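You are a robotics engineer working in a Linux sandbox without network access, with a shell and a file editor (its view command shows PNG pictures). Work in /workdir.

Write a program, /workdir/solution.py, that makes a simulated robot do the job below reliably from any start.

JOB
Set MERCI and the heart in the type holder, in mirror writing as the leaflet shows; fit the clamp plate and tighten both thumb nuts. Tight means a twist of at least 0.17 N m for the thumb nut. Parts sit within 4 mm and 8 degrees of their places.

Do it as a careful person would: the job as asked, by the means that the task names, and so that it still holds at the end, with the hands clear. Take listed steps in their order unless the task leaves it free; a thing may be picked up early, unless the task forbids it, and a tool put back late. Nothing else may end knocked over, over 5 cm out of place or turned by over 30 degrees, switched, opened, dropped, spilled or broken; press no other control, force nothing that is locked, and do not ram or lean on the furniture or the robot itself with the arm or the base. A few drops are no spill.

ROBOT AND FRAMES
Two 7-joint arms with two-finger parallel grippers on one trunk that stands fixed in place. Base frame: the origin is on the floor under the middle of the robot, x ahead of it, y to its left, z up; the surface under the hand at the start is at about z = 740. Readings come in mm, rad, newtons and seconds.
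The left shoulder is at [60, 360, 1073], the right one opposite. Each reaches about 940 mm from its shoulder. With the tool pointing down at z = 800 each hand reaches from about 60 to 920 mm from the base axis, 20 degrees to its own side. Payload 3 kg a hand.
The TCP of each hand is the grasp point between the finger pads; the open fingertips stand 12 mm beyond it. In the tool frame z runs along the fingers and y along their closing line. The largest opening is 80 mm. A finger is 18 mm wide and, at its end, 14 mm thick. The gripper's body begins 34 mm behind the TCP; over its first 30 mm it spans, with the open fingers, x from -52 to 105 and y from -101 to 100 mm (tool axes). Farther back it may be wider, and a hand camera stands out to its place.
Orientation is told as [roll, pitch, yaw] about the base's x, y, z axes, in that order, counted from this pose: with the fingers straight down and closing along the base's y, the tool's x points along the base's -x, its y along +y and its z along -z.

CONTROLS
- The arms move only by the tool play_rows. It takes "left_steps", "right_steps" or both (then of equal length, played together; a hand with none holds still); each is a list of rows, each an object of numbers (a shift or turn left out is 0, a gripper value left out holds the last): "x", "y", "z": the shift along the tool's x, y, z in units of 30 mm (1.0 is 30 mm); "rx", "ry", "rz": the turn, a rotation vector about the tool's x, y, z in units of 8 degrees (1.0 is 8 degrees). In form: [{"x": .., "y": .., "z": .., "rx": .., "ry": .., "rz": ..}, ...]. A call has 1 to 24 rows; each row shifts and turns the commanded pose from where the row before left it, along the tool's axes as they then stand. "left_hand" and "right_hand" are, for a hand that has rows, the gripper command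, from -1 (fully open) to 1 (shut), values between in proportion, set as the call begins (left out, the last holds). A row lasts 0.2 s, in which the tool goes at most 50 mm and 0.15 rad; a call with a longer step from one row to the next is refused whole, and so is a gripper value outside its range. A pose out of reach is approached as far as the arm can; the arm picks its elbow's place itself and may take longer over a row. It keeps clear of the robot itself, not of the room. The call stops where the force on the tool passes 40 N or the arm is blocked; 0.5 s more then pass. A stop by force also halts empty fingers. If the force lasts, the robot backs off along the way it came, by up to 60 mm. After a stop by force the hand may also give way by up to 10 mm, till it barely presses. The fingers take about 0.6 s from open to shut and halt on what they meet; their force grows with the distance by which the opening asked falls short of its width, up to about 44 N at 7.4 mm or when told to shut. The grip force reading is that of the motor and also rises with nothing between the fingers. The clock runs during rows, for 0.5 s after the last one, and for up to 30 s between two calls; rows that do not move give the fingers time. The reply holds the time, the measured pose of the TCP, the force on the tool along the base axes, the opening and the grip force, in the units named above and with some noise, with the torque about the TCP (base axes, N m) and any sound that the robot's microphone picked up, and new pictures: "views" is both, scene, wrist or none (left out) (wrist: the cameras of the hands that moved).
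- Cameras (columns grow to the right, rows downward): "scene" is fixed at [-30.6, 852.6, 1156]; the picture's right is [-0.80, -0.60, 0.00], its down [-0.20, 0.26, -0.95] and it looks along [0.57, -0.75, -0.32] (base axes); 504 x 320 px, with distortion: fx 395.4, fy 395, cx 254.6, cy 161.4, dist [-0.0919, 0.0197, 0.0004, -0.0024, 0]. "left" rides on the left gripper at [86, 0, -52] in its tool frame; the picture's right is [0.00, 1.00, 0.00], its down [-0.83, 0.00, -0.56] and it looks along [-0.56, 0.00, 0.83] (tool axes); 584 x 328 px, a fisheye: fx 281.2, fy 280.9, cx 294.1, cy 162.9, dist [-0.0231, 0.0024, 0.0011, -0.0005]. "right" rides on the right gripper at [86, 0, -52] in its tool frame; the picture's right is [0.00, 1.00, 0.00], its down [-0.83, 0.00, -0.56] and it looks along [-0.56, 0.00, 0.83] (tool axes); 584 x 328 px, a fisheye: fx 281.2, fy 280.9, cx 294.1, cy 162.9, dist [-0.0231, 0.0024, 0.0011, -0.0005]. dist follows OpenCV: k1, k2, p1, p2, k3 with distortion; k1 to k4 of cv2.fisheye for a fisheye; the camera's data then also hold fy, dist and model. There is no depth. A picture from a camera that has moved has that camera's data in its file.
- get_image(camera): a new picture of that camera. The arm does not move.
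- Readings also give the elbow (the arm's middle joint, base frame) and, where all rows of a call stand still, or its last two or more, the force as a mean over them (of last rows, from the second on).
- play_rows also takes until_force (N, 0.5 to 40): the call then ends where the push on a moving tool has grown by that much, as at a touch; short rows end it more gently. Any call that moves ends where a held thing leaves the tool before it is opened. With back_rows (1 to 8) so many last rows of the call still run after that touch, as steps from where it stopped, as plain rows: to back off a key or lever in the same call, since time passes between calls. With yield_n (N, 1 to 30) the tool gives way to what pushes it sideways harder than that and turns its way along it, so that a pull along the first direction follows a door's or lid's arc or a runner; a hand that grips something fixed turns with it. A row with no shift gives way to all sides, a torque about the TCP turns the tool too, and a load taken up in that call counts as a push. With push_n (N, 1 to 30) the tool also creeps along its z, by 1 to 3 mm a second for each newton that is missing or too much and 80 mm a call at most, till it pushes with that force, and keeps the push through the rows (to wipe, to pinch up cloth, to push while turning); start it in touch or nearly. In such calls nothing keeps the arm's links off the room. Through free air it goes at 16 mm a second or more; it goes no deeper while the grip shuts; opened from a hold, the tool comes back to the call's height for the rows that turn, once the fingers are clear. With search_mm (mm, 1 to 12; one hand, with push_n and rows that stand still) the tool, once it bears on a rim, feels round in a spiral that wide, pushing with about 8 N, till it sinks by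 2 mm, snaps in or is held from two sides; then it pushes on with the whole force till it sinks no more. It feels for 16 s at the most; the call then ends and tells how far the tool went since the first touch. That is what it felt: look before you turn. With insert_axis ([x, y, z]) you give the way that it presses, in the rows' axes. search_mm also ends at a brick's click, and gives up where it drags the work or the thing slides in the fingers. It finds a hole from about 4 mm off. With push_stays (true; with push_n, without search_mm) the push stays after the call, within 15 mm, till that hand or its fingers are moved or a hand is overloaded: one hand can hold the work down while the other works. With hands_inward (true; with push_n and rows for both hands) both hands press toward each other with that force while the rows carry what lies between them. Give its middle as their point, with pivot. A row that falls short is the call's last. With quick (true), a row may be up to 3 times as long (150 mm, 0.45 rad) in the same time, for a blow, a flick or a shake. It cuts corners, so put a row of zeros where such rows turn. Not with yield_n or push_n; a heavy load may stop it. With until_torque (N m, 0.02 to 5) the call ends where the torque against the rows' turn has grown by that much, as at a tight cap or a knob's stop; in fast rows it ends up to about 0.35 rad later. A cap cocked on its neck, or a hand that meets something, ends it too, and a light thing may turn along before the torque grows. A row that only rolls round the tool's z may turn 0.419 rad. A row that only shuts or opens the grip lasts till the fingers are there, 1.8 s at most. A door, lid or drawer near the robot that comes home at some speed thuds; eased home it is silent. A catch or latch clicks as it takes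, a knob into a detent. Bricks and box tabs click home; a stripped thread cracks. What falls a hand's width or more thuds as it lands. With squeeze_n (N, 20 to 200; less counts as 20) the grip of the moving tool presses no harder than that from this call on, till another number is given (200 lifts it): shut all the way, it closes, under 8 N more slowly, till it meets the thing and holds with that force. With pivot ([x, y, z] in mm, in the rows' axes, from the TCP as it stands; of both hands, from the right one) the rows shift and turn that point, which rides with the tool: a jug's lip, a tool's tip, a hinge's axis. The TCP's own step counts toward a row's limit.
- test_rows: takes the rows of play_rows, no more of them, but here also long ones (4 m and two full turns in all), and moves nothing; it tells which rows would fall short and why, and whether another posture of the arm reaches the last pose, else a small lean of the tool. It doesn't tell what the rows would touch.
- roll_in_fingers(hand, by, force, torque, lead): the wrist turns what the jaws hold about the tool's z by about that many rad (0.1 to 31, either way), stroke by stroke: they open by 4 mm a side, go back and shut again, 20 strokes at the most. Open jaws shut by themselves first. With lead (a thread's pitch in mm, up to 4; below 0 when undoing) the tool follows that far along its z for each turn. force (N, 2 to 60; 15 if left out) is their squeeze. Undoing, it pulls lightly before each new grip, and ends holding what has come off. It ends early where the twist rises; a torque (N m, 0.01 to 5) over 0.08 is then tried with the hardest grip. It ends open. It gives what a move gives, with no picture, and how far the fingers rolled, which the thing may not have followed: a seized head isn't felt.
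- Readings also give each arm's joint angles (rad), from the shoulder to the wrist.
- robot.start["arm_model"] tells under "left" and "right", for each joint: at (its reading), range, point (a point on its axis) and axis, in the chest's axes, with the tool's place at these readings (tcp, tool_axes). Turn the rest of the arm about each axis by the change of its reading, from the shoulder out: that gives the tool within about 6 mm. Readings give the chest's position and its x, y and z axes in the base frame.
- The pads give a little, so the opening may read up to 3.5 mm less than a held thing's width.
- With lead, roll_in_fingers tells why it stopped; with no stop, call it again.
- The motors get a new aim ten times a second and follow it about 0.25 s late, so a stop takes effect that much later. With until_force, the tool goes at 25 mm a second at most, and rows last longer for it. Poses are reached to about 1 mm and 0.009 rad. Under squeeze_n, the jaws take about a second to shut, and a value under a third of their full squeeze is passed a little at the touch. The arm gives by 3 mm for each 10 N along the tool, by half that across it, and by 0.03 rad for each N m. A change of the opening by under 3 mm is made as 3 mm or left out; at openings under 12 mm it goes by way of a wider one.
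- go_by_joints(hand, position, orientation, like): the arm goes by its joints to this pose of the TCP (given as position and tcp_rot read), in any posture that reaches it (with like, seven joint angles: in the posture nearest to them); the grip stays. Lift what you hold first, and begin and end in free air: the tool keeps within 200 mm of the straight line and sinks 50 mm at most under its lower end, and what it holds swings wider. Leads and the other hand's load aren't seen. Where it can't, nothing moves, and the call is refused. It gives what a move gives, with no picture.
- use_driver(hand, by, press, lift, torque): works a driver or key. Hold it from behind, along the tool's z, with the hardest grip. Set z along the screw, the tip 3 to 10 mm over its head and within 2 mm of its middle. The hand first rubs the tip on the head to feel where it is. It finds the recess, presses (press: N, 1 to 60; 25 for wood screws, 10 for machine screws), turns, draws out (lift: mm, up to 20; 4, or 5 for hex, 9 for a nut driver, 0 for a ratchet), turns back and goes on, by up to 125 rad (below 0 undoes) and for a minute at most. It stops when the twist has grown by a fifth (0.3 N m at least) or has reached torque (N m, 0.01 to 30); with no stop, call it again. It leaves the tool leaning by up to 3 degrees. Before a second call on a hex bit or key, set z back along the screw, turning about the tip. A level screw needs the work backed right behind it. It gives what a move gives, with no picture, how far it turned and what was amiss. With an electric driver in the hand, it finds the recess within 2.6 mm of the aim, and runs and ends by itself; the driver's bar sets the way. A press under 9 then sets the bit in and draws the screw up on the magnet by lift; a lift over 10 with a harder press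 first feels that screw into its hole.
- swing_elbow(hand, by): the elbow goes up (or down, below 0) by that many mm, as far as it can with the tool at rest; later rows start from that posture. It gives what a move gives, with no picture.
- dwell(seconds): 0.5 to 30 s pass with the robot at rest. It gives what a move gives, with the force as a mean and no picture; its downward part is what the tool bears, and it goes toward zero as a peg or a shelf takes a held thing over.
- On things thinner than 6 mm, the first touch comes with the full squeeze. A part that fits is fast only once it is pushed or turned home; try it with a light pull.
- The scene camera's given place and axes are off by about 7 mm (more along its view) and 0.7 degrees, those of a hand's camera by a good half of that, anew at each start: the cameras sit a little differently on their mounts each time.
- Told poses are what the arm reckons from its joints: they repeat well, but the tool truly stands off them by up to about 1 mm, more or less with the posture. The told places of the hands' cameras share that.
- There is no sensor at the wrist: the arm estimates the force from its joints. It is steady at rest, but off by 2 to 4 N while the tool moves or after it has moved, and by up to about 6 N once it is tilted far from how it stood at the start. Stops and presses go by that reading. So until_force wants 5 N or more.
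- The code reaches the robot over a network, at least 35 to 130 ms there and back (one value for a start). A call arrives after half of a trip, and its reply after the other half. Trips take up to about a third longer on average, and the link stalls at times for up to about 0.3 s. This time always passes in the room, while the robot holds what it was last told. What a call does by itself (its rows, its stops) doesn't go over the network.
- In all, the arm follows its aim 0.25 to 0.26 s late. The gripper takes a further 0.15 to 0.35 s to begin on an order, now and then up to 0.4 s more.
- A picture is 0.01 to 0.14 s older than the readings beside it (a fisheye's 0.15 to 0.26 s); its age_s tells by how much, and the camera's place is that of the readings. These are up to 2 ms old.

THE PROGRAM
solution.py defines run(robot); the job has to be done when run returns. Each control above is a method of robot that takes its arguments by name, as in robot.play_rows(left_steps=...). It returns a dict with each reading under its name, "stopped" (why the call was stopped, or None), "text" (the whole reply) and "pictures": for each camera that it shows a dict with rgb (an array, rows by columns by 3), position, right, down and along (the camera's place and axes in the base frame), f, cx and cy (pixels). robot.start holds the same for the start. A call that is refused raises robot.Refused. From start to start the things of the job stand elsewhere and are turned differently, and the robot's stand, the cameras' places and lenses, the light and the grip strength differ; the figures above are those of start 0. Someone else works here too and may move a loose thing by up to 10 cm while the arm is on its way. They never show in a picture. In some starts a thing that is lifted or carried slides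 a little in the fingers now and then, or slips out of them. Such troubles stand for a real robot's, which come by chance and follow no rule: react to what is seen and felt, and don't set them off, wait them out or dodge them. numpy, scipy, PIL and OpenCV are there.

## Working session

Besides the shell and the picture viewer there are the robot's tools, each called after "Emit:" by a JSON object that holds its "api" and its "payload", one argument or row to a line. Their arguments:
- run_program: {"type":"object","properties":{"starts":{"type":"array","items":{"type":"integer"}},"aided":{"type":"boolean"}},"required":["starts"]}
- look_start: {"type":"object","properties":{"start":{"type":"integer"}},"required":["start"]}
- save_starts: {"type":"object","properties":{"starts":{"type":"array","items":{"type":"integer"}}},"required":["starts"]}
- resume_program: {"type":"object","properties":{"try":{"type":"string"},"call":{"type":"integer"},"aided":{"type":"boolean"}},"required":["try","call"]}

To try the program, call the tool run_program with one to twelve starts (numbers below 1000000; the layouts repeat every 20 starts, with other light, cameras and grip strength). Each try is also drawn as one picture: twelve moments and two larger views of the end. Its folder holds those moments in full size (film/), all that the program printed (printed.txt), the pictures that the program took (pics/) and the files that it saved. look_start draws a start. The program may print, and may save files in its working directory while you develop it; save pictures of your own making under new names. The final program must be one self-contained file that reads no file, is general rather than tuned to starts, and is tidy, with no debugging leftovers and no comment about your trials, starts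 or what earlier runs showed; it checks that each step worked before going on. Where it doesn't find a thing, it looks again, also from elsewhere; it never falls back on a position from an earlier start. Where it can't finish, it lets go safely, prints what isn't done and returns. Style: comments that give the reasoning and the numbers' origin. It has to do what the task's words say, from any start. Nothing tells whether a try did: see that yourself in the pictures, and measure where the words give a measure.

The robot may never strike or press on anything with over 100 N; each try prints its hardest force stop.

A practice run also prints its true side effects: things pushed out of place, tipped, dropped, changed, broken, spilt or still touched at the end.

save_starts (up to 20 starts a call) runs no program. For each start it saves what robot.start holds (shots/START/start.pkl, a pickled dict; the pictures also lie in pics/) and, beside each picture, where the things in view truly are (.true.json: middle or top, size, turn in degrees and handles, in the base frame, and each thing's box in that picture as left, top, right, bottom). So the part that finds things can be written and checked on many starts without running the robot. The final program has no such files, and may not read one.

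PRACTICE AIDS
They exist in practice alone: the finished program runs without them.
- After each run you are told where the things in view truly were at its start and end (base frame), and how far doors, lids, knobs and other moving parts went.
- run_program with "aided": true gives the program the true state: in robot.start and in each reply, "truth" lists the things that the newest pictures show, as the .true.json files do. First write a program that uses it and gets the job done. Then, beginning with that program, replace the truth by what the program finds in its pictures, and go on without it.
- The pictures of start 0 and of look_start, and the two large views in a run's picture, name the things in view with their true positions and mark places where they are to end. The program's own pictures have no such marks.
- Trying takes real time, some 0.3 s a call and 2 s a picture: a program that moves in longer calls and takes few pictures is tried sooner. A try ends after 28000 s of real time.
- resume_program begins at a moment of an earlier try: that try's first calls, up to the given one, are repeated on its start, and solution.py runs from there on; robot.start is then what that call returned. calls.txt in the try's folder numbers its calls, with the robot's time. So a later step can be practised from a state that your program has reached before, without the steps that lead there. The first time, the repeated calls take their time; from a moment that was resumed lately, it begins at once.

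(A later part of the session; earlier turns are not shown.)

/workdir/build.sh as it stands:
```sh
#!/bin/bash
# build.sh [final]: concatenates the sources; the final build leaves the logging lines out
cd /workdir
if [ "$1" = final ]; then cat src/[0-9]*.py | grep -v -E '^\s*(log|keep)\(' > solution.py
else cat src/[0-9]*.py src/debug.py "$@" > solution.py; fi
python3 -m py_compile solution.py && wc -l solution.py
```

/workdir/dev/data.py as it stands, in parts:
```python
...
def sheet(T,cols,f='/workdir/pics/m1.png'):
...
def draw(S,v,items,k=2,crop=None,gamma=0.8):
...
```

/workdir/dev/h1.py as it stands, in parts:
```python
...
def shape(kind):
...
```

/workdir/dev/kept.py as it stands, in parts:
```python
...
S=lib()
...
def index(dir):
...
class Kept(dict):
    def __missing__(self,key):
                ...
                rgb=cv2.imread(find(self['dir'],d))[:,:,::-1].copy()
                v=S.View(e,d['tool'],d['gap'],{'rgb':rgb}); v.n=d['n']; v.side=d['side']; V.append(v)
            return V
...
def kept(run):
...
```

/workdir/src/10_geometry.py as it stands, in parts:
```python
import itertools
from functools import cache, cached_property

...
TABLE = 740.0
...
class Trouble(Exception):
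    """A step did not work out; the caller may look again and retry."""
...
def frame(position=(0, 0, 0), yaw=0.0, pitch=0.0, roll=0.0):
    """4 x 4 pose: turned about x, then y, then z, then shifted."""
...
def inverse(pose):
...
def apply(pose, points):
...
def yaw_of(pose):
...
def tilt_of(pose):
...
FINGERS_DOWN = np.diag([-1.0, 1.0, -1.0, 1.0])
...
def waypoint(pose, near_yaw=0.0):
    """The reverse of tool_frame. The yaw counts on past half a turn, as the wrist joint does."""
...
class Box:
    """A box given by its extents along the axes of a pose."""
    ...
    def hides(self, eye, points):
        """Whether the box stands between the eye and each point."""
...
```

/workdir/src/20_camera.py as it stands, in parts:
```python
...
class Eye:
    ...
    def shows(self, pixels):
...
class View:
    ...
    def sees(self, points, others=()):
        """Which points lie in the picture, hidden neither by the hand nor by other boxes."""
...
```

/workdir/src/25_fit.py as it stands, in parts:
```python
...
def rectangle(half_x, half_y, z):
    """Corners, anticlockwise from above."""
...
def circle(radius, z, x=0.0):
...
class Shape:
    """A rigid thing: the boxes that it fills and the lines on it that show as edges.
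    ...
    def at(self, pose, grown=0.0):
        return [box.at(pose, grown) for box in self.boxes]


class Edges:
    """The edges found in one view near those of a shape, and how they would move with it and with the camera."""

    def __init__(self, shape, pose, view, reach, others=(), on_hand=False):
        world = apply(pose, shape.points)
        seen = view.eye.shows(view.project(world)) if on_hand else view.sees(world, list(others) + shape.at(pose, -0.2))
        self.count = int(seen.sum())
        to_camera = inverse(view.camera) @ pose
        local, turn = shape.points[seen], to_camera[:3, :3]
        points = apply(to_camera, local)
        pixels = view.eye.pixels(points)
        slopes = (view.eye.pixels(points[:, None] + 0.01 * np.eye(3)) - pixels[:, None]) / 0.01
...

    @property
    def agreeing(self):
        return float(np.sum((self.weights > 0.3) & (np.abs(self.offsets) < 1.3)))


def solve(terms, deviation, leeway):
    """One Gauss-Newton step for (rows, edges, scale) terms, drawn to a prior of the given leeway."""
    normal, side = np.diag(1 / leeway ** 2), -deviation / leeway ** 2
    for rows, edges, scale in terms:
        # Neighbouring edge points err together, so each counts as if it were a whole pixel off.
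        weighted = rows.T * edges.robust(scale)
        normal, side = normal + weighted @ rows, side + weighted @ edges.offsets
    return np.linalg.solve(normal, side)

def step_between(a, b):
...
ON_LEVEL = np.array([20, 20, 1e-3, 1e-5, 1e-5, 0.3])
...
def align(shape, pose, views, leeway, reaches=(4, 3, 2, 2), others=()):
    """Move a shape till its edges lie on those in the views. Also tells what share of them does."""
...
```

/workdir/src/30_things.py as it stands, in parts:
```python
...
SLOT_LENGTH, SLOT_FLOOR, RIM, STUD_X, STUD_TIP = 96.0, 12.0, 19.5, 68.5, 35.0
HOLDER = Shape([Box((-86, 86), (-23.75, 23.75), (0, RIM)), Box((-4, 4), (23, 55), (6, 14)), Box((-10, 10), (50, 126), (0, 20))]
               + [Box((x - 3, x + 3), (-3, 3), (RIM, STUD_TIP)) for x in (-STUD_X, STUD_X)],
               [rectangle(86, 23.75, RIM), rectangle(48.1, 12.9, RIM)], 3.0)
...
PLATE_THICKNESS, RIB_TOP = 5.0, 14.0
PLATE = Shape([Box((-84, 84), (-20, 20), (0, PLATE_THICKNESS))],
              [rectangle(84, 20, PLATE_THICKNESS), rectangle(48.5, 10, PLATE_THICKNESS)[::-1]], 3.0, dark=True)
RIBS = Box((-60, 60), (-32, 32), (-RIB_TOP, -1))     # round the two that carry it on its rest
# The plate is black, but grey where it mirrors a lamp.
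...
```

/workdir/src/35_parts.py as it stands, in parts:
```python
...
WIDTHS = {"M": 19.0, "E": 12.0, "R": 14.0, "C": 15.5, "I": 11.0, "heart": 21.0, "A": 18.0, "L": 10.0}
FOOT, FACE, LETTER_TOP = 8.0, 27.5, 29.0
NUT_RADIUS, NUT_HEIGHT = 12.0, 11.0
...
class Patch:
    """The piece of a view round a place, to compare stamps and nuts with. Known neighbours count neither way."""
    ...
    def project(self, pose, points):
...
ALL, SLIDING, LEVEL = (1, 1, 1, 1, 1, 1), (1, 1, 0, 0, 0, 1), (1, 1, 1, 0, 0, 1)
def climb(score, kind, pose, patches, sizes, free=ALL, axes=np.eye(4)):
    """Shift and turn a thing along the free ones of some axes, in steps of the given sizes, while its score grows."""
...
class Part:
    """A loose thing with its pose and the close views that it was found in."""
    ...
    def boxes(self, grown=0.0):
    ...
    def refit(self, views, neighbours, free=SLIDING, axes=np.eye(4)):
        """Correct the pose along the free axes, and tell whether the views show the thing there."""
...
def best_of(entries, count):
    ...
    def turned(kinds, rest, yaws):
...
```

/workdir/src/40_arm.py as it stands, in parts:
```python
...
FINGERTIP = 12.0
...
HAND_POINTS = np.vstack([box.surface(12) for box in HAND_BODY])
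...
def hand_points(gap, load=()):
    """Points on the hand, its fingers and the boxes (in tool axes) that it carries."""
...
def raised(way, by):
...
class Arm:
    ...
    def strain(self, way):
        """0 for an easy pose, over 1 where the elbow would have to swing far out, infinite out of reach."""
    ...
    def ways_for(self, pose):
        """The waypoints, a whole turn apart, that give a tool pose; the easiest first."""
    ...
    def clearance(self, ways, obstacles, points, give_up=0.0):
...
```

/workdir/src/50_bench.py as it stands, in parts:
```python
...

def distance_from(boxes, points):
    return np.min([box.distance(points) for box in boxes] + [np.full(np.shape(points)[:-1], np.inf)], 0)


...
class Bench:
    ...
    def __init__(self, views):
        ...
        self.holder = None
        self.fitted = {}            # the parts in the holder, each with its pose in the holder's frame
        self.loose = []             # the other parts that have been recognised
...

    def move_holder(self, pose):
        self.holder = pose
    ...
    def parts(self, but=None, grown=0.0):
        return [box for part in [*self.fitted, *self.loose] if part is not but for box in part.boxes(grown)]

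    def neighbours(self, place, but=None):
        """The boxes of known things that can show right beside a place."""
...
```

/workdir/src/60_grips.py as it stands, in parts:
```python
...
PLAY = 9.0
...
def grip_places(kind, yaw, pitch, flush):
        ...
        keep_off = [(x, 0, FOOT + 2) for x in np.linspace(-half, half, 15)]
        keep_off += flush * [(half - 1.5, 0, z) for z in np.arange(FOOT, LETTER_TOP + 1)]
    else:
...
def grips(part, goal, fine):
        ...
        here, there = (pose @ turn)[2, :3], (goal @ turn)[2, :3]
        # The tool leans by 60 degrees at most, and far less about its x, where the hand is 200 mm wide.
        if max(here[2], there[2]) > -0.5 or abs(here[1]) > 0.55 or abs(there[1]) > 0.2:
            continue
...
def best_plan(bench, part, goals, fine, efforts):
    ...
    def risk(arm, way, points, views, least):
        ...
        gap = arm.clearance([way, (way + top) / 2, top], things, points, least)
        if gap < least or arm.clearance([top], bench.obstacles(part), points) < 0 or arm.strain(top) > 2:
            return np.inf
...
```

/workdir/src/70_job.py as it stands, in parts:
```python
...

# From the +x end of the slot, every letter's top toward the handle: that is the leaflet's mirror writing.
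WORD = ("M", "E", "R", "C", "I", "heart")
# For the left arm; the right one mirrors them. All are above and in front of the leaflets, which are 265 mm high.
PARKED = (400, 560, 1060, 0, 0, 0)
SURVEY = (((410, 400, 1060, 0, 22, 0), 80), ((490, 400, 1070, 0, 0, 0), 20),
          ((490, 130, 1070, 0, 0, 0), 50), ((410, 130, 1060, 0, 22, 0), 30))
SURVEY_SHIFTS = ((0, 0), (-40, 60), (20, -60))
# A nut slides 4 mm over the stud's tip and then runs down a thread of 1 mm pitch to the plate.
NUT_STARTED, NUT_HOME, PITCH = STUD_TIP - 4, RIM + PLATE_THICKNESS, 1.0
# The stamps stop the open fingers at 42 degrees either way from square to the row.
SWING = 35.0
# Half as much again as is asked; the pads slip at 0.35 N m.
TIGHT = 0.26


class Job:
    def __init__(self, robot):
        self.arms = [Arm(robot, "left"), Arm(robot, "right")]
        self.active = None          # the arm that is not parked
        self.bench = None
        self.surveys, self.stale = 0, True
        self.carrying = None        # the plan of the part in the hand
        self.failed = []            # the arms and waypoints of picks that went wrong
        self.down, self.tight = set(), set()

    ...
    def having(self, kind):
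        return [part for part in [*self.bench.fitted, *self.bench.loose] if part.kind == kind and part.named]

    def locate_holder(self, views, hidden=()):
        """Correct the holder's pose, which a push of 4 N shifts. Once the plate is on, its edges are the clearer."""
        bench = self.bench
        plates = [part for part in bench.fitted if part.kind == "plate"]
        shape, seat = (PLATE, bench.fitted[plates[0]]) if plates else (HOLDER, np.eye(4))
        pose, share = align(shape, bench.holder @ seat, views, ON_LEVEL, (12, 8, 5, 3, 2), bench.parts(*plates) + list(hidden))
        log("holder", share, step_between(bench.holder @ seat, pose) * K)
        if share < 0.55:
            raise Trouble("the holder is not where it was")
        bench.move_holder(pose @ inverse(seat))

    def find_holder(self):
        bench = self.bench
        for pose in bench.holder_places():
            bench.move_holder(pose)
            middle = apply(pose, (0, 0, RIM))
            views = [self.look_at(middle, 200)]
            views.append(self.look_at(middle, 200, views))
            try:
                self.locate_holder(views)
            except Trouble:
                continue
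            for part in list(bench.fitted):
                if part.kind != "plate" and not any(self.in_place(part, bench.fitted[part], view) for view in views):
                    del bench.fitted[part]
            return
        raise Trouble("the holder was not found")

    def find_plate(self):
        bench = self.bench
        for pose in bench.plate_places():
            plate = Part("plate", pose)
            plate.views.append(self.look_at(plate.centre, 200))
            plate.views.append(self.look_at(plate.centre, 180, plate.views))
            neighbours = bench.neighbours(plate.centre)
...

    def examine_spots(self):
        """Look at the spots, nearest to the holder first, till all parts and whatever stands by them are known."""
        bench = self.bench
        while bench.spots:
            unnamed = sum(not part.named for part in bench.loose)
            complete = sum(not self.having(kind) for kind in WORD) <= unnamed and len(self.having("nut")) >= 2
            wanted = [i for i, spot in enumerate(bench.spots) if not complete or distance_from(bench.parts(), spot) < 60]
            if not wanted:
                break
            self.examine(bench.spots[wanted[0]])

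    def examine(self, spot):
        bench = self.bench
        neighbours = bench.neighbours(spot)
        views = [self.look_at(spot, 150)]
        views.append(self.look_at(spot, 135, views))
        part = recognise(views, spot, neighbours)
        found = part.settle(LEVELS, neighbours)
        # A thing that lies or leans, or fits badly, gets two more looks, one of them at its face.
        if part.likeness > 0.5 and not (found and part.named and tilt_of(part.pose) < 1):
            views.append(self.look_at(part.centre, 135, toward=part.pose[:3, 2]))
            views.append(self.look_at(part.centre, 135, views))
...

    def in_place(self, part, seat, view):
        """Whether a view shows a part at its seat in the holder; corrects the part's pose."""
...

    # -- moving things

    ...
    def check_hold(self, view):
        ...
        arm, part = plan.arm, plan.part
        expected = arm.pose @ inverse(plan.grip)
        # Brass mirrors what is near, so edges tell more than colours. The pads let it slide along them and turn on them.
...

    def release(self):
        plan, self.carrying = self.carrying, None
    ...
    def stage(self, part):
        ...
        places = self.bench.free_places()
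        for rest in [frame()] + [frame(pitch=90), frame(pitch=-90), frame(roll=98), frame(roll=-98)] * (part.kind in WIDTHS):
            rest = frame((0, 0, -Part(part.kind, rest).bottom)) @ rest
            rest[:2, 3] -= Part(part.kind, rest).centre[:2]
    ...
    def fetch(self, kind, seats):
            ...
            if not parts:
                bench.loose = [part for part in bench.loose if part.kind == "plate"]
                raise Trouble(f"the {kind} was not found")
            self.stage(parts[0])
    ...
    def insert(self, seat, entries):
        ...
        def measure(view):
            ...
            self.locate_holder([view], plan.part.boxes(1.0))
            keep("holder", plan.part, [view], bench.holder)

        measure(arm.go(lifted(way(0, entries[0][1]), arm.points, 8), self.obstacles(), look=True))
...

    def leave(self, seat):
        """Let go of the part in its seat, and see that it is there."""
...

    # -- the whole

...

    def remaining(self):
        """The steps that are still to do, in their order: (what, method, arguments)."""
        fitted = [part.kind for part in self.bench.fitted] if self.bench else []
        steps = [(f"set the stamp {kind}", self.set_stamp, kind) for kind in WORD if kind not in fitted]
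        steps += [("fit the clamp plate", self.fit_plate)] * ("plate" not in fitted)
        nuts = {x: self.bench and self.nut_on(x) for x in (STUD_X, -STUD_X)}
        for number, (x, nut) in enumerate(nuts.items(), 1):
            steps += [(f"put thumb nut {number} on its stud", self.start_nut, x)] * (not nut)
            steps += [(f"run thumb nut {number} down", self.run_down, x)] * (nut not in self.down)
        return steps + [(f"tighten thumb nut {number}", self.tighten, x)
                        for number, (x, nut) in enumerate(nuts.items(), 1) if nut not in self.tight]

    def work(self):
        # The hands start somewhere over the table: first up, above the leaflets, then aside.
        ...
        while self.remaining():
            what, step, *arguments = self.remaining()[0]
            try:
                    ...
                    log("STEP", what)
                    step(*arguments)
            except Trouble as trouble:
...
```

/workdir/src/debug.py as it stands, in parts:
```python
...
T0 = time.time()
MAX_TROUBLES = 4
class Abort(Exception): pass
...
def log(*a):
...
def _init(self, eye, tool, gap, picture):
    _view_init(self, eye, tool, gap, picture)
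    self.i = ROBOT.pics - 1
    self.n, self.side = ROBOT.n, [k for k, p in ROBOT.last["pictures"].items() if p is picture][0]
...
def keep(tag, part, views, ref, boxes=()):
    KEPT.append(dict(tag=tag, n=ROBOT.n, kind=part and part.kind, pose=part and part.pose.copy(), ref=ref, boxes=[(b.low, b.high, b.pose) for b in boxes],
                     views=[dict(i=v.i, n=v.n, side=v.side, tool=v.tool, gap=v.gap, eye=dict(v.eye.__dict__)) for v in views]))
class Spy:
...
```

```bash
cd /workdir; cat > dev/sub.py <<'EOF'
def sub(f,a,b,n=1):
    f='/workdir/src/'+f; s=open(f).read(); assert a in s,(f,a); open(f,'w').write(s.replace(a,b,n))
def between(f,a,b,new):
    """replace from the start of a up to the start of b"""
    f='/workdir/src/'+f; s=open(f).read(); i=s.index(a); j=s.index(b,i+1) if b else len(s); open(f,'w').write(s[:i]+new+s[j:])
EOF
cd dev; python3 - <<'EOF'
from sub import *
sub('60_grips.py','[(half - 1.5, 0, z) for z in np.arange(FOOT, LETTER_TOP + 1)]','[((half - 1.5) * np.cos(np.radians(yaw)), 0, z) for z in np.arange(FOOT, LETTER_TOP + 1)]')
sub('60_grips.py','''        # The tool leans by 60 degrees at most, and far less about its x, where the hand is 200 mm wide.
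        if max(here[2], there[2]) > -0.5 or''','''        # Leaning by over 53 degrees the wrist would touch the table, and far sooner about x, where the hand is wide.
        if max(here[2], there[2]) > -0.6 or''')
sub('60_grips.py','''        if gap < least or arm.clearance([top], bench.obstacles(part), points) < 0 or arm.strain(top) > 2:''','''        if gap < least or arm.strain(top) > 2 or arm.clearance([way], bench.fixtures[:1], HAND_POINTS) < 2 \\
                or arm.clearance([top], bench.obstacles(part), points) < 0:''')
# silhouettes for black things
sub('25_fit.py','''        seen = view.eye.shows(view.project(world)) if on_hand else view.sees(world, list(others) + shape.at(pose, -0.2))
''','''        seen = view.eye.shows(view.project(world)) if on_hand else view.sees(world, list(others) + shape.at(pose, -0.2))
        if shape.dark:
            # Between two black faces no edge shows, so the thing must not lie behind the edge either.
            for box in shape.at(pose, -0.2):
                seen &= ~box.hides(view.origin, 2 * world - view.origin)
''')
sub('30_things.py','''PLATE = Shape([Box((-84, 84), (-20, 20), (0, PLATE_THICKNESS))],
              [rectangle(84, 20, PLATE_THICKNESS), rectangle(48.5, 10, PLATE_THICKNESS)[::-1]], 3.0, dark=True)
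''','''PLATE = Shape([Box(x, y, (0, PLATE_THICKNESS))
               for x, y in (((-84, 84), (10, 20)), ((-84, 84), (-20, -10)), ((-84, -48.5), (-20, 20)), ((48.5, 84), (-20, 20)))],
              [line for z in (0, PLATE_THICKNESS) for line in (rectangle(84, 20, z), rectangle(48.5, 10, z)[::-1])], dark=True)
''')
EOF
cat > t21.py <<'EOF'
from kept import *
T=[]
for k in kept('017'):
    if k['tag']!='plate': continue
    p=S.Part('plate',k['ref']); V=k['V']
    p.refit(V,k['B']); print(p.likeness,p.pose[:3,3]); p.refit(V,k['B'],S.ALL); print(p.likeness,p.pose[:3,3],S.tilt_of(p.pose),S.yaw_of(p.pose))
    for v in V:
        im=draw(S,v,[],3); 
        w=S.apply(p.pose,S.PLATE.points); seen=v.sees(w,S.PLATE.at(p.pose,-0.2))
        for b in S.PLATE.at(p.pose,-0.2): seen&=~b.hides(v.origin,2*w-v.origin)
        for q in (v.project(w[seen])+0.5)*3-0.5: cv2.circle(im,(int(q[0]*16),int(q[1]*16)),16,(0,0,255),-1,cv2.LINE_AA,4)
        c=(v.project(p.centre)*3).astype(int); T.append(im[max(0,c[1]-340):c[1]+340,max(0,c[0]-340):c[0]+340])
sheet(T,2)
EOF
python3 t21.py
```

```text
0.9048543689320389 [ 385.03 -217.18  754.  ]
0.9048543689320389 [ 385.09 -217.2   754.23] 0.6988807021807546 88.58539890805639
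0.32657657657657657 [ 384.53 -222.84  740.  ]
0.8717948717948718 [ 385.07 -217.35  754.07] 0.5826721032644434 88.56732755741083
```

View /workdir/pics/m1.png

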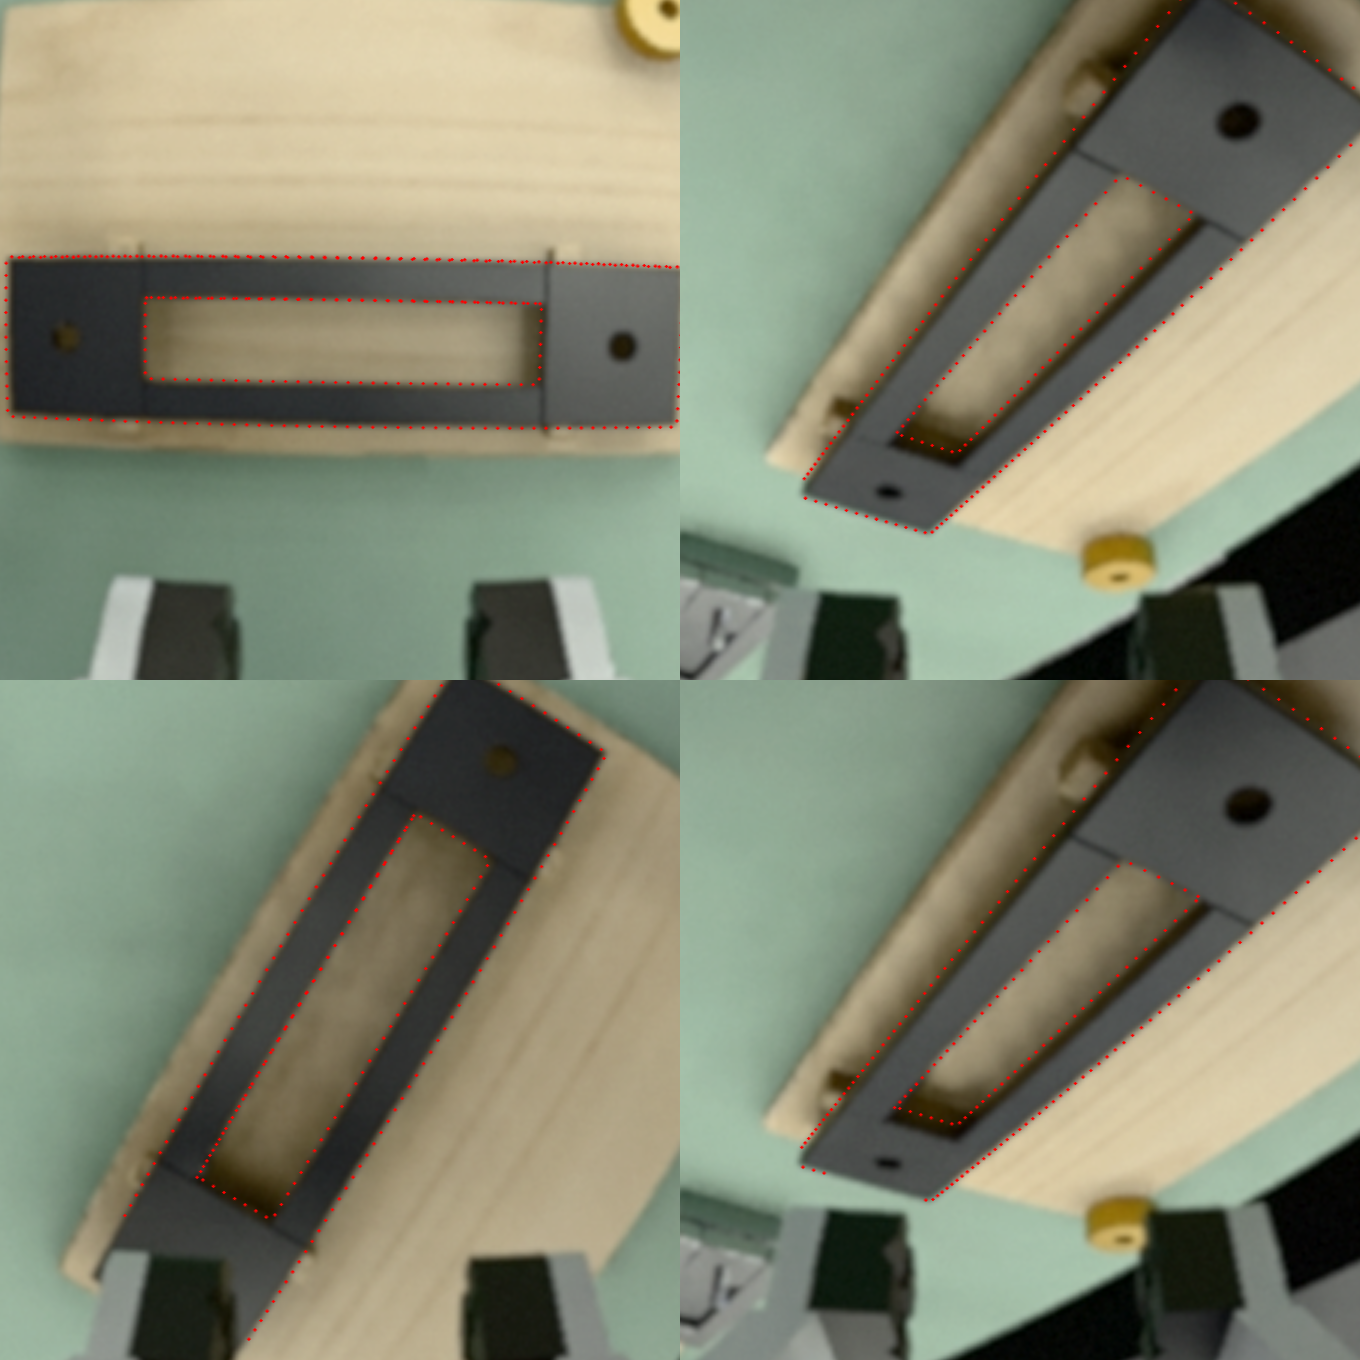

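```bash
cd /workdir/dev; python3 - <<'EOF'
from sub import *
sub('10_geometry.py','import itertools\n','import copy\nimport itertools\n')
sub('25_fit.py','''        return [box.at(pose, grown) for box in self.boxes]
''','''        return [box.at(pose, grown) for box in self.boxes]

    def moved(self, pose):
        """Its boxes and edges in another frame."""
        other = copy.copy(self)
        other.boxes, other.points, other.tangents = self.at(pose), apply(pose, self.points), self.tangents @ pose[:3, :3].T
        return other
''')
between('70_job.py','        expected = arm.pose @ inverse(plan.grip)','    def release','''        # Brass mirrors what is near, so edges tell more than colours. The long plate also shows its tilt well.
        leeway = np.array([1.5, 0.3, 0.1, 1e-3, *((0.05, 0.02) if part.kind == "plate" else (1e-3, 1e-3))])
        pose, share = align(part.shape.moved(inverse(plan.grip)), arm.pose, [view], leeway)
        part.pose = pose @ inverse(plan.grip)
        log("hold", part.kind, share, step_between(arm.pose, pose) * K, arm.gap)
        keep("hold", part, [view], arm.pose @ inverse(plan.grip))
        if share < 0.5 or abs(arm.gap - plan.width) > 2.5 or np.linalg.norm(step_between(arm.pose, pose)[:3]) > 2.5:
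            raise Trouble(f"the {part.kind} has slid in the fingers")
        plan.grip = inverse(part.pose) @ arm.pose

''')
between('70_job.py','    def locate_holder','    def find_plate','''    def locate_holder(self, views, hidden=()):
        """Correct the holder's pose, which a push of 4 N shifts. Once the plate is on, its edges are the clearer."""
        bench, plate = self.bench, self.bench.fitted.get("plate")
        shape, seat = (PLATE, SEATS["plate"]) if plate else (HOLDER, np.eye(4))
        pose, share = align(shape, bench.holder @ seat, views, ON_LEVEL, (12, 8, 5, 3, 2), bench.parts(plate) + list(hidden))
        log("holder", share, step_between(bench.holder @ seat, pose) * K)
        keep("holder", None, views, pose @ inverse(seat))
        if share < 0.55:
            raise Trouble("the holder is not where it was")
        bench.move_holder(pose @ inverse(seat))

    def find_holder(self):
        """Find the holder, and see how far the work in it has come."""
        bench = self.bench
        for pose in bench.holder_places():
            bench.move_holder(pose)
            middle = apply(pose, (0, 0, RIM))
            views = [self.look_at(middle, 180)]
            views.append(self.look_at(middle, 180, views))
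            known = bench.fitted
            for bench.fitted in [{}] + [{"plate": Part("plate", pose @ SEATS["plate"])}] * ("heart" in known or not known):
                try:
                    self.locate_holder(views)
                except Trouble:
                    continue
                bench.fitted = {}
                for name in SEATS:
                    if not self.in_place(name, views) and "plate" not in bench.fitted:
                        break
                return
            bench.fitted = known
        raise Trouble("the holder was not found")

''')
between('70_job.py','    def examine_spots','    def examine(self','''    def examine_spots(self):
        """Look at the spots, nearest to the holder first, till all parts and whatever stands by them are known."""
        bench = self.bench
        while True:
            unnamed = sum(not part.named for part in bench.loose)
            complete = sum(not self.having(kind) for kind in WORD) <= unnamed and len(self.having("nut")) >= 2
            # The job's things begin within 480 mm of the holder; what lies farther off is searched after a miss.
            wanted = [spot for spot in bench.spots if distance_from(bench.parts(), spot) < 60
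                      or not complete and (self.misses or np.linalg.norm(spot - bench.holder[:3, 3]) < 480)]
            if not wanted:
                return complete or self.miss("not all stamps and nuts were found")
            self.examine(wanted[0])

    def miss(self, what):
        """A thing may have been moved, or taken for another: so every second time all are looked at anew."""
        self.misses += 1
        if self.misses % 2 == 0:
            self.bench.loose = [part for part in self.bench.loose if part.kind == "plate"]
        raise Trouble(what)

''')
between('70_job.py','    def in_place','    # -- moving things','''    def in_place(self, name, views):
        """Whether the views show a part at its seat in the holder. If so, it counts as fitted from now on."""
        bench = self.bench
        bench.fitted.pop(name, None)
        seat = bench.holder @ SEATS[name]
        part = Part(name.split()[0], seat)
        if name in WORD:
            # In the row only the faces show clearly.
            patches = [Patch(view, part.centre, ()) for view in views]
            starts = [seat @ frame((x, 0, 0)) for x in (0, -2)]
            part.marked, _, part.pose = best_of([climb(marking_match, name, pose, patches, (0.8, 0.4, 0.2), SLIDING)
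                                                 for pose in starts], 1)[0]
            clear = part.named
        else:
            heights = (0,) if name == "plate" else np.arange(0, NUT_STARTED - NUT_HOME + 1, 2)
            leeway = ON_LEVEL if name == "plate" else np.array([0.3, 0.3, 2, 1e-3, 1e-3, 1e-3])
            part.pose, share = max((align(part.shape, seat @ frame((0, 0, z)), views, leeway, (3, 2), bench.parts())
                                    for z in heights), key=lambda fit: fit[1])
            part.likeness = share
            clear = share > 0.6
        off = step_between(seat, part.pose)
        log("in place", name, part.likeness, part.marked, off * K)
        keep("place", part, views, seat)
        if clear and np.hypot(*off[:2]) < 3.5 and abs(off[5]) < 0.1:
            bench.fitted[name] = part
        return name in bench.fitted

''')
sub('70_job.py','''                bench.loose = [part for part in bench.loose if part.kind == "plate"]
                raise Trouble(f"the {kind} was not found")''','''                self.miss(f"the {kind} was not found")''')
sub('70_job.py','''            keep("holder", plan.part, [view], bench.holder)
''','')
sub('70_job.py','''[*self.bench.fitted, *self.bench.loose]''','''self.bench.known''')
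sub('70_job.py','''        for rest in [frame()] + [frame(pitch=90), frame(pitch=-90), frame(roll=98), frame(roll=-98)] * (part.kind in WIDTHS):
''','''        # Let go at a slant of 10 degrees, a stamp rocks upright; the narrowest would fall over at 20.
        slants = [frame(**{axis: angle}) for angle in (10, -10, 90, -90) for axis in ("pitch", "roll")]
        for rest in [frame()] + slants * (part.kind in WIDTHS):
''')
between('70_job.py','    def leave','    # -- the whole','''    def leave(self, name):
        """Let go of the part in its seat, and see that it is there."""
        plan, bench = self.carrying, self.bench
        arm, part = plan.arm, plan.part
        # Feeling its way in, the part may have dragged the holder along.
        dragged = np.r_[(arm.pose @ inverse(plan.grip) - bench.holder @ SEATS[name])[:2, 3], 0]
        self.release()
        view = arm.rise(15, look=True)
        bench.move_holder(frame(dragged) @ bench.holder)
        if name == "plate":
            bench.fitted[name] = part
        self.locate_holder([view], [] if name == "plate" else part.shape.at(bench.holder @ SEATS[name], 1.0))
        if not self.in_place(name, [view]):
            raise Trouble(f"the {part.kind} does not sit right")
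        self.failed.pop()

    # -- the steps

    def set_stamp(self, name):
        """Each stamp goes in 6 mm off the one before and is slid up to it; the last one takes the gap that is left."""
        last = name == WORD[-1]
        entry = frame((0 if last else -6, 0, 0)) @ SEATS[name]
        self.fetch(name, [entry])
        self.insert(entry, [(LETTER_TOP, -2.5 * last), (RIM - SLOT_FLOOR, 0)])
        arm = self.carrying.arm
        if not last:
            reached = (inverse(self.bench.holder @ SEATS[name]) @ arm.pose @ inverse(self.carrying.grip))[0, 3]
            arm.move([raised(arm.where, 0.5)])
            # A millimetre too far only shifts the holder, and makes sure that the row is closed.
            arm.press(arm.aim + np.r_[self.bench.holder[:3, 0] * (1.2 - reached), 0, 0, 0], 1.0)
        self.leave(name)

    def fit_plate(self, name):
        """The window passes over the letters, which are packed toward +x, before the holes meet the studs."""
        seat = self.fetch(name, [SEATS[name] @ frame(yaw=yaw) for yaw in (0, 180)])
        self.insert(seat, [(SLOT_FLOOR + LETTER_TOP - RIM, 0.7), (STUD_TIP - RIM, 0)])
        self.leave(name)

    def start_nut(self, name):
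        seat = self.fetch("nut", [SEATS[name] @ frame((0, 0, NUT_STARTED - NUT_HOME), flip + yaw)
                                  for yaw in (0, 20, -20) for flip in (0, 180)])
        self.insert(seat, [(STUD_TIP - NUT_STARTED, 0)])
        self.leave(name)
        self.tight.discard(name)

    def straddle(self, name):
        """Bring open fingers down round a nut on its stud, square to the row. Returns the arm and that waypoint."""
        bench = self.bench
        points = hand_points(2 * NUT_RADIUS + PLAY)

        def pose(flip):
            return bench.holder @ SEATS[name] @ frame((0, 0, FINGERTIP + 2.5), flip) @ FINGERS_DOWN

        options = [(sum(self.effort(arm, turned(way, by)) for by in (-SWING, SWING)), arm, flip, way)
                   for arm in self.arms for flip in (0, 180) for way in arm.ways_for(pose(flip))]
        for cost, arm, flip, way in sorted(options, key=lambda option: option[0]):
            sweep = [turned(way, by) for by in np.linspace(-SWING, SWING, 5)]
            if cost == np.inf or arm.clearance(sweep, bench.obstacles(bench.fitted[name], 0.0), points) < 0:
                continue
            self.engage(arm)
            arm.spread(2 * NUT_RADIUS + PLAY)
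            path = arm.path_to(raised(way, 35), self.obstacles(), sweep)
            if path:
                self.nut_height(name, arm.follow(path, look=True))
                way = waypoint(pose(flip), way[3])
                arm.move([raised(way, 30)])
                if arm.press(way, 3.0, 8.0) > 2:
                    self.failed.append((arm, turned(way, SWING)))
                    raise Trouble("the fingers met something on their way to a nut")
                return arm, way
        raise Trouble("no hand can turn a nut there")

    def nut_height(self, name, view):
        """See that a nut is on its stud, and tell how far above the plate."""
        self.locate_holder([view])
        if not self.in_place(name, [view]):
            raise Trouble("a nut is not on its stud")
        return self.bench.fitted[name].bottom - TABLE - NUT_HOME

    def tighten(self, name):
        """Turn a nut clockwise, stroke by stroke, till the torque is reached with the nut down on the plate."""
        for _ in range(6):
            arm, way = self.straddle(name)
            for _ in range(15):
                arm.move([turned(way, SWING)])
                stopped = arm.call("roll_in_fingers", hand=arm.side, by=np.radians(2 * SWING), torque=TIGHT, lead=PITCH)
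                log("roll", stopped, arm.where - way, arm.gap, arm.reply["text"].split("\\n")[-1:])
                arm.aim, arm.opening = arm.where, None
                arm.spread(2 * NUT_RADIUS + PLAY)
                if stopped:
                    break
            arm.move([way])
            height = self.nut_height(name, arm.move([raised(way, 35)], 15.0, look=True))
            if stopped and "torque asked for" in stopped and height < 2.5:
                self.tight.add(name)
                return
        raise Trouble("a nut did not become tight")

''')
between('70_job.py','    def remaining','    def work','''    def remaining(self):
        """The steps that are still to do, in their order: (what, method, the part's name)."""
        fitted = self.bench.fitted if self.bench else {}
        steps = [(f"set the stamp {name}", self.set_stamp, name) for name in WORD]
        steps += [("fit the clamp plate", self.fit_plate, "plate")]
        steps += [(f"put thumb {name} on its stud", self.start_nut, name) for name in NUTS]
        return [step for step in steps if step[2] not in fitted] \\
            + [(f"tighten thumb {name}", self.tighten, name) for name in NUTS if name not in self.tight or name not in fitted]

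''')
sub('70_job.py','what, step, *arguments =','what, step, name =')
sub('70_job.py','step(*arguments)','step(name)')
sub('70_job.py','self.down, self.tight = set(), set()','self.tight = set()')
sub('70_job.py','self.surveys, self.stale = 0, True','self.surveys, self.misses, self.stale = 0, 0, True')
between('70_job.py','# From the +x end','# For the left arm','')
between('70_job.py','# A nut slides','# The stamps stop','')
sub('70_job.py','SWING = 35.0','SWING = 31.0')
sub('50_bench.py','''

def distance_from''','''
# From the +x end of the slot, every letter's top toward the handle: that is the leaflet's mirror writing.
WORD = ("M", "E", "R", "C", "I", "heart")
NUTS = ("nut 1", "nut 2")
# A nut slides 4 mm over the stud's tip and then runs down a thread of 1 mm pitch to the plate.
NUT_STARTED, NUT_HOME, PITCH = STUD_TIP - 4, RIM + PLATE_THICKNESS, 1.0


def seats():
    """Where each part is to end in the holder. The letters stand close; the heart has the 3.5 mm that are left over."""
    places, end = {}, SLOT_LENGTH / 2
    for name in WORD[:-1]:
        places[name] = (end - WIDTHS[name] / 2, 0, SLOT_FLOOR)
        end -= WIDTHS[name]
    places[WORD[-1]] = ((end - SLOT_LENGTH / 2) / 2, 0, SLOT_FLOOR)
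    places["plate"] = (0, 0, RIM)
    places.update(zip(NUTS, [(x, 0, NUT_HOME) for x in (STUD_X, -STUD_X)]))
    return {name: frame(place) for name, place in places.items()}


SEATS = seats()


def distance_from''')
sub('50_bench.py','# the parts in the holder, each with its pose in the holder\'s frame','# the parts in the holder, by the names of their seats')
between('50_bench.py','    def move_holder','    def neighbours','''    @property
    def known(self):
        return [*self.fitted.values(), *self.loose]

    def move_holder(self, pose):
        for part in self.fitted.values():
            part.pose = pose @ inverse(self.holder) @ part.pose
        self.holder = pose

    def parts(self, but=None, grown=0.0):
        return [box for part in self.known if part is not but for box in part.boxes(grown)]

''')
sub('50_bench.py','[*self.fitted, *self.loose]','self.known')
sub('debug.py','self.i = ROBOT.pics - 1','self.i, self.truth = ROBOT.pics - 1, ROBOT.last.get("truth")')
sub('debug.py','dict(i=v.i,','dict(i=v.i, truth=v.truth,')
EOF
sed -i "s/v.side=d\['side'\];/v.side=d['side']; v.truth=d.get('truth');/" kept.py; cd ..; sed -i 's/MAX_TROUBLES = 4/MAX_TROUBLES = 3/' src/debug.py; ./build.sh
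```

```text
1855 solution.py
```

Emit:
{"api": "run_program", "payload": {
  "starts": [4,9,10],
  "aided": true
}}

```text
start 4: the program ran to its end; ended at 2861 s after 959 calls; force stops 0; side effects: none; picture: runs/018_start4/film.png
truly, at the start (base frame, mm): type holder middle [463.0, 32.0, 757.0], turned -92.0 degrees; heart stamp middle [563.0, 159.0, 754.0], turned -125.0 degrees; letter i stamp middle [338.0, 53.0, 754.0], turned -115.0 degrees; letter c stamp middle [325.0, 255.0, 754.0], turned 89.0 degrees; letter r stamp middle [319.0, 191.0, 754.0], turned 171.0 degrees; letter e stamp middle [340.0, 10.0, 754.0], turned 136.0 degrees; letter m stamp middle [357.0, 431.0, 754.0], turned -18.0 degrees; clamp plate middle [386.0, -218.0, 756.0], turned -92.0 degrees; thumb nut middle [301.0, -133.0, 751.0], turned -47.0 degrees; thumb nut middle [495.0, -158.0, 746.0], turned -166.0 degrees; letter a stamp middle [424.0, 311.0, 760.0], turned -90.0 degrees; letter l stamp middle [486.0, 259.0, 760.0], turned -90.0 degrees; type board middle [455.0, 285.0, 743.0], turned -90.0 degrees; small flower middle [434.0, 627.0, 758.0], turned -22.0 degrees; small flower middle [368.0, 593.0, 758.0], turned -56.0 degrees; small peg board middle [400.0, 660.0, 750.0], turned -90.0 degrees
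truly, at the end (base frame, mm): type holder middle [463.0, 24.0, 757.0], turned -96.0 degrees; heart stamp middle [417.0, 66.0, 766.0], turned -96.0 degrees; letter i stamp middle [416.0, 50.0, 766.0], turned -96.0 degrees; letter c stamp middle [414.0, 36.0, 766.0], turned -96.0 degrees; letter r stamp middle [413.0, 22.0, 766.0], turned -96.0 degrees; letter e stamp middle [411.0, 9.0, 766.0], turned -96.0 degrees; letter m stamp middle [409.0, -7.0, 766.0], turned -96.0 degrees; clamp plate middle [414.0, 28.0, 762.0], turned -96.0 degrees; thumb nut middle [420.0, 97.0, 776.0], turned -110.0 degrees; thumb nut middle [405.0, -38.0, 770.0], turned 56.0 degrees; clamp rest middle [356.0, -217.0, 747.0], turned -92.0 degrees; small flower middle [368.0, 593.0, 758.0], turned -56.0 degrees; small flower middle [434.0, 627.0, 758.0], turned -22.0 degrees; letter l stamp middle [486.0, 259.0, 760.0], turned -90.0 degrees; small flower middle [368.0, 659.0, 758.0], turned -73.0 degrees; small peg board middle [400.0, 660.0, 750.0], turned -90.0 degrees
Trying to fit the clamp plate: the holder is not where it was.
Trying to tighten thumb nut 1: a nut did not become tight.
Trying to tighten thumb nut 1: a nut did not become tight.
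ABORTED

start 9: the program ran to its end; ended at 589 s after 347 calls; force stops 0; side effects: none; picture: runs/018_start9/film.png
truly, at the start (base frame, mm): type holder middle [485.0, 63.0, 757.0], turned -176.0 degrees; heart stamp middle [614.0, 191.0, 754.0], turned -3.0 degrees; letter i stamp middle [375.0, 267.0, 754.0], turned 3.0 degrees; letter c stamp middle [532.0, 284.0, 760.0], turned -146.0 degrees; letter r stamp middle [380.0, 396.0, 754.0], turned -149.0 degrees; letter e stamp middle [455.0, 415.0, 760.0], turned -77.0 degrees; letter m stamp middle [597.0, 413.0, 754.0], turned -75.0 degrees; clamp plate middle [525.0, -137.0, 756.0], turned -93.0 degrees; thumb nut middle [405.0, -282.0, 746.0], turned -103.0 degrees; thumb nut middle [623.0, -168.0, 746.0], turned -172.0 degrees; letter a stamp middle [467.0, 366.0, 760.0], turned -88.0 degrees; letter l stamp middle [530.0, 316.0, 760.0], turned -88.0 degrees; type board middle [498.0, 341.0, 743.0], turned -88.0 degrees; clamp rest middle [495.0, -136.0, 747.0], turned -93.0 degrees; leaflet middle [774.0, 147.0, 873.0], turned -94.0 degrees; small flower middle [418.0, 643.0, 758.0], turned -56.0 degrees
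truly, at the end (base frame, mm): type holder middle [484.0, 63.0, 757.0], turned -176.0 degrees; heart stamp middle [517.0, 115.0, 766.0], turned -176.0 degrees; letter i stamp middle [500.0, 114.0, 766.0], turned 4.0 degrees; letter c stamp middle [487.0, 113.0, 766.0], turned -176.0 degrees; letter r stamp middle [472.0, 112.0, 766.0], turned -176.0 degrees; letter e stamp middle [459.0, 111.0, 766.0], turned -176.0 degrees; letter m stamp middle [443.0, 110.0, 766.0], turned -176.0 degrees; clamp plate middle [498.0, 14.0, 760.0], turned -143.0 degrees; thumb nut middle [405.0, -282.0, 746.0], turned -103.0 degrees; thumb nut middle [623.0, -168.0, 746.0], turned -172.0 degrees; clamp rest middle [495.0, -136.0, 747.0], turned -93.0 degrees; letter l stamp middle [530.0, 316.0, 760.0], turned -88.0 degrees; leaflet middle [774.0, 147.0, 873.0], turned -94.0 degrees; type board middle [498.0, 341.0, 743.0], turned -88.0 degrees; new bead middle [478.0, -591.0, 757.0], turned -90.0 degrees; end knob middle [478.0, -537.0, 755.0], turned -90.0 degrees
Trying to set the stamp C: no hand can take the C.
Trying to set the stamp C: no hand can take the C.
Trying to fit the clamp plate: the left arm did not get where it was sent (stopped in row 9 (left hand): the held thing left the tool; the commanded pose is now the measured one).
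ABORTED

start 10: the program ran to its end; ended at 570 s after 385 calls; force stops 0; side effects: none; picture: runs/018_start10/film.png
truly, at the start (base frame, mm): type holder middle [424.0, 84.0, 757.0], turned -162.0 degrees; heart stamp middle [565.0, 393.0, 754.0], turned 73.0 degrees; letter i stamp middle [395.0, 211.0, 754.0], turned -43.0 degrees; letter c stamp middle [517.0, 220.0, 754.0], turned -30.0 degrees; letter r stamp middle [301.0, 355.0, 754.0], turned 80.0 degrees; letter e stamp middle [494.0, 306.0, 754.0], turned 79.0 degrees; letter m stamp middle [283.0, 258.0, 754.0], turned 48.0 degrees; clamp plate middle [413.0, -131.0, 756.0], turned -94.0 degrees; thumb nut middle [511.0, -81.0, 746.0], turned -180.0 degrees; thumb nut middle [252.0, -229.0, 746.0], turned -43.0 degrees; letter a stamp middle [374.0, 361.0, 760.0], turned -90.0 degrees; letter l stamp middle [436.0, 309.0, 760.0], turned -90.0 degrees; leaflet middle [716.0, 91.0, 873.0], turned -110.0 degrees; type board middle [405.0, 335.0, 743.0], turned -90.0 degrees; clamp rest middle [383.0, -129.0, 747.0], turned -94.0 degrees; small flower middle [384.0, 677.0, 758.0], turned -22.0 degrees
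truly, at the end (base frame, mm): type holder middle [423.0, 82.0, 757.0], turned -160.0 degrees; heart stamp middle [439.0, 141.0, 766.0], turned -161.0 degrees; letter i stamp middle [424.0, 136.0, 766.0], turned 19.0 degrees; letter c stamp middle [411.0, 132.0, 766.0], turned -160.0 degrees; letter r stamp middle [397.0, 127.0, 766.0], turned -160.0 degrees; letter e stamp middle [385.0, 122.0, 766.0], turned -160.0 degrees; letter m stamp middle [370.0, 117.0, 766.0], turned -160.0 degrees; clamp plate middle [405.0, 129.0, 762.0], turned -161.0 degrees; thumb nut middle [342.0, 106.0, 776.0], turned 162.0 degrees; thumb nut middle [252.0, -229.0, 746.0], turned -43.0 degrees; keychain bar middle [415.0, -720.0, 814.0], turned -90.0 degrees; new bead middle [378.0, -591.0, 757.0], turned -90.0 degrees; large bead middle [432.0, -591.0, 757.0], turned -90.0 degrees; end knob middle [378.0, -537.0, 755.0], turned -90.0 degrees; cracked bead middle [432.0, -537.0, 757.0], turned -90.0 degrees; leaflet middle [654.0, -720.0, 873.0], turned -90.0 degrees
Trying to put thumb nut 1 on its stud: the nut does not sit right.
Trying to put thumb nut 1 on its stud: the holder was not found.
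Trying to put thumb nut 1 on its stud: the holder was not found.
ABORTED
```

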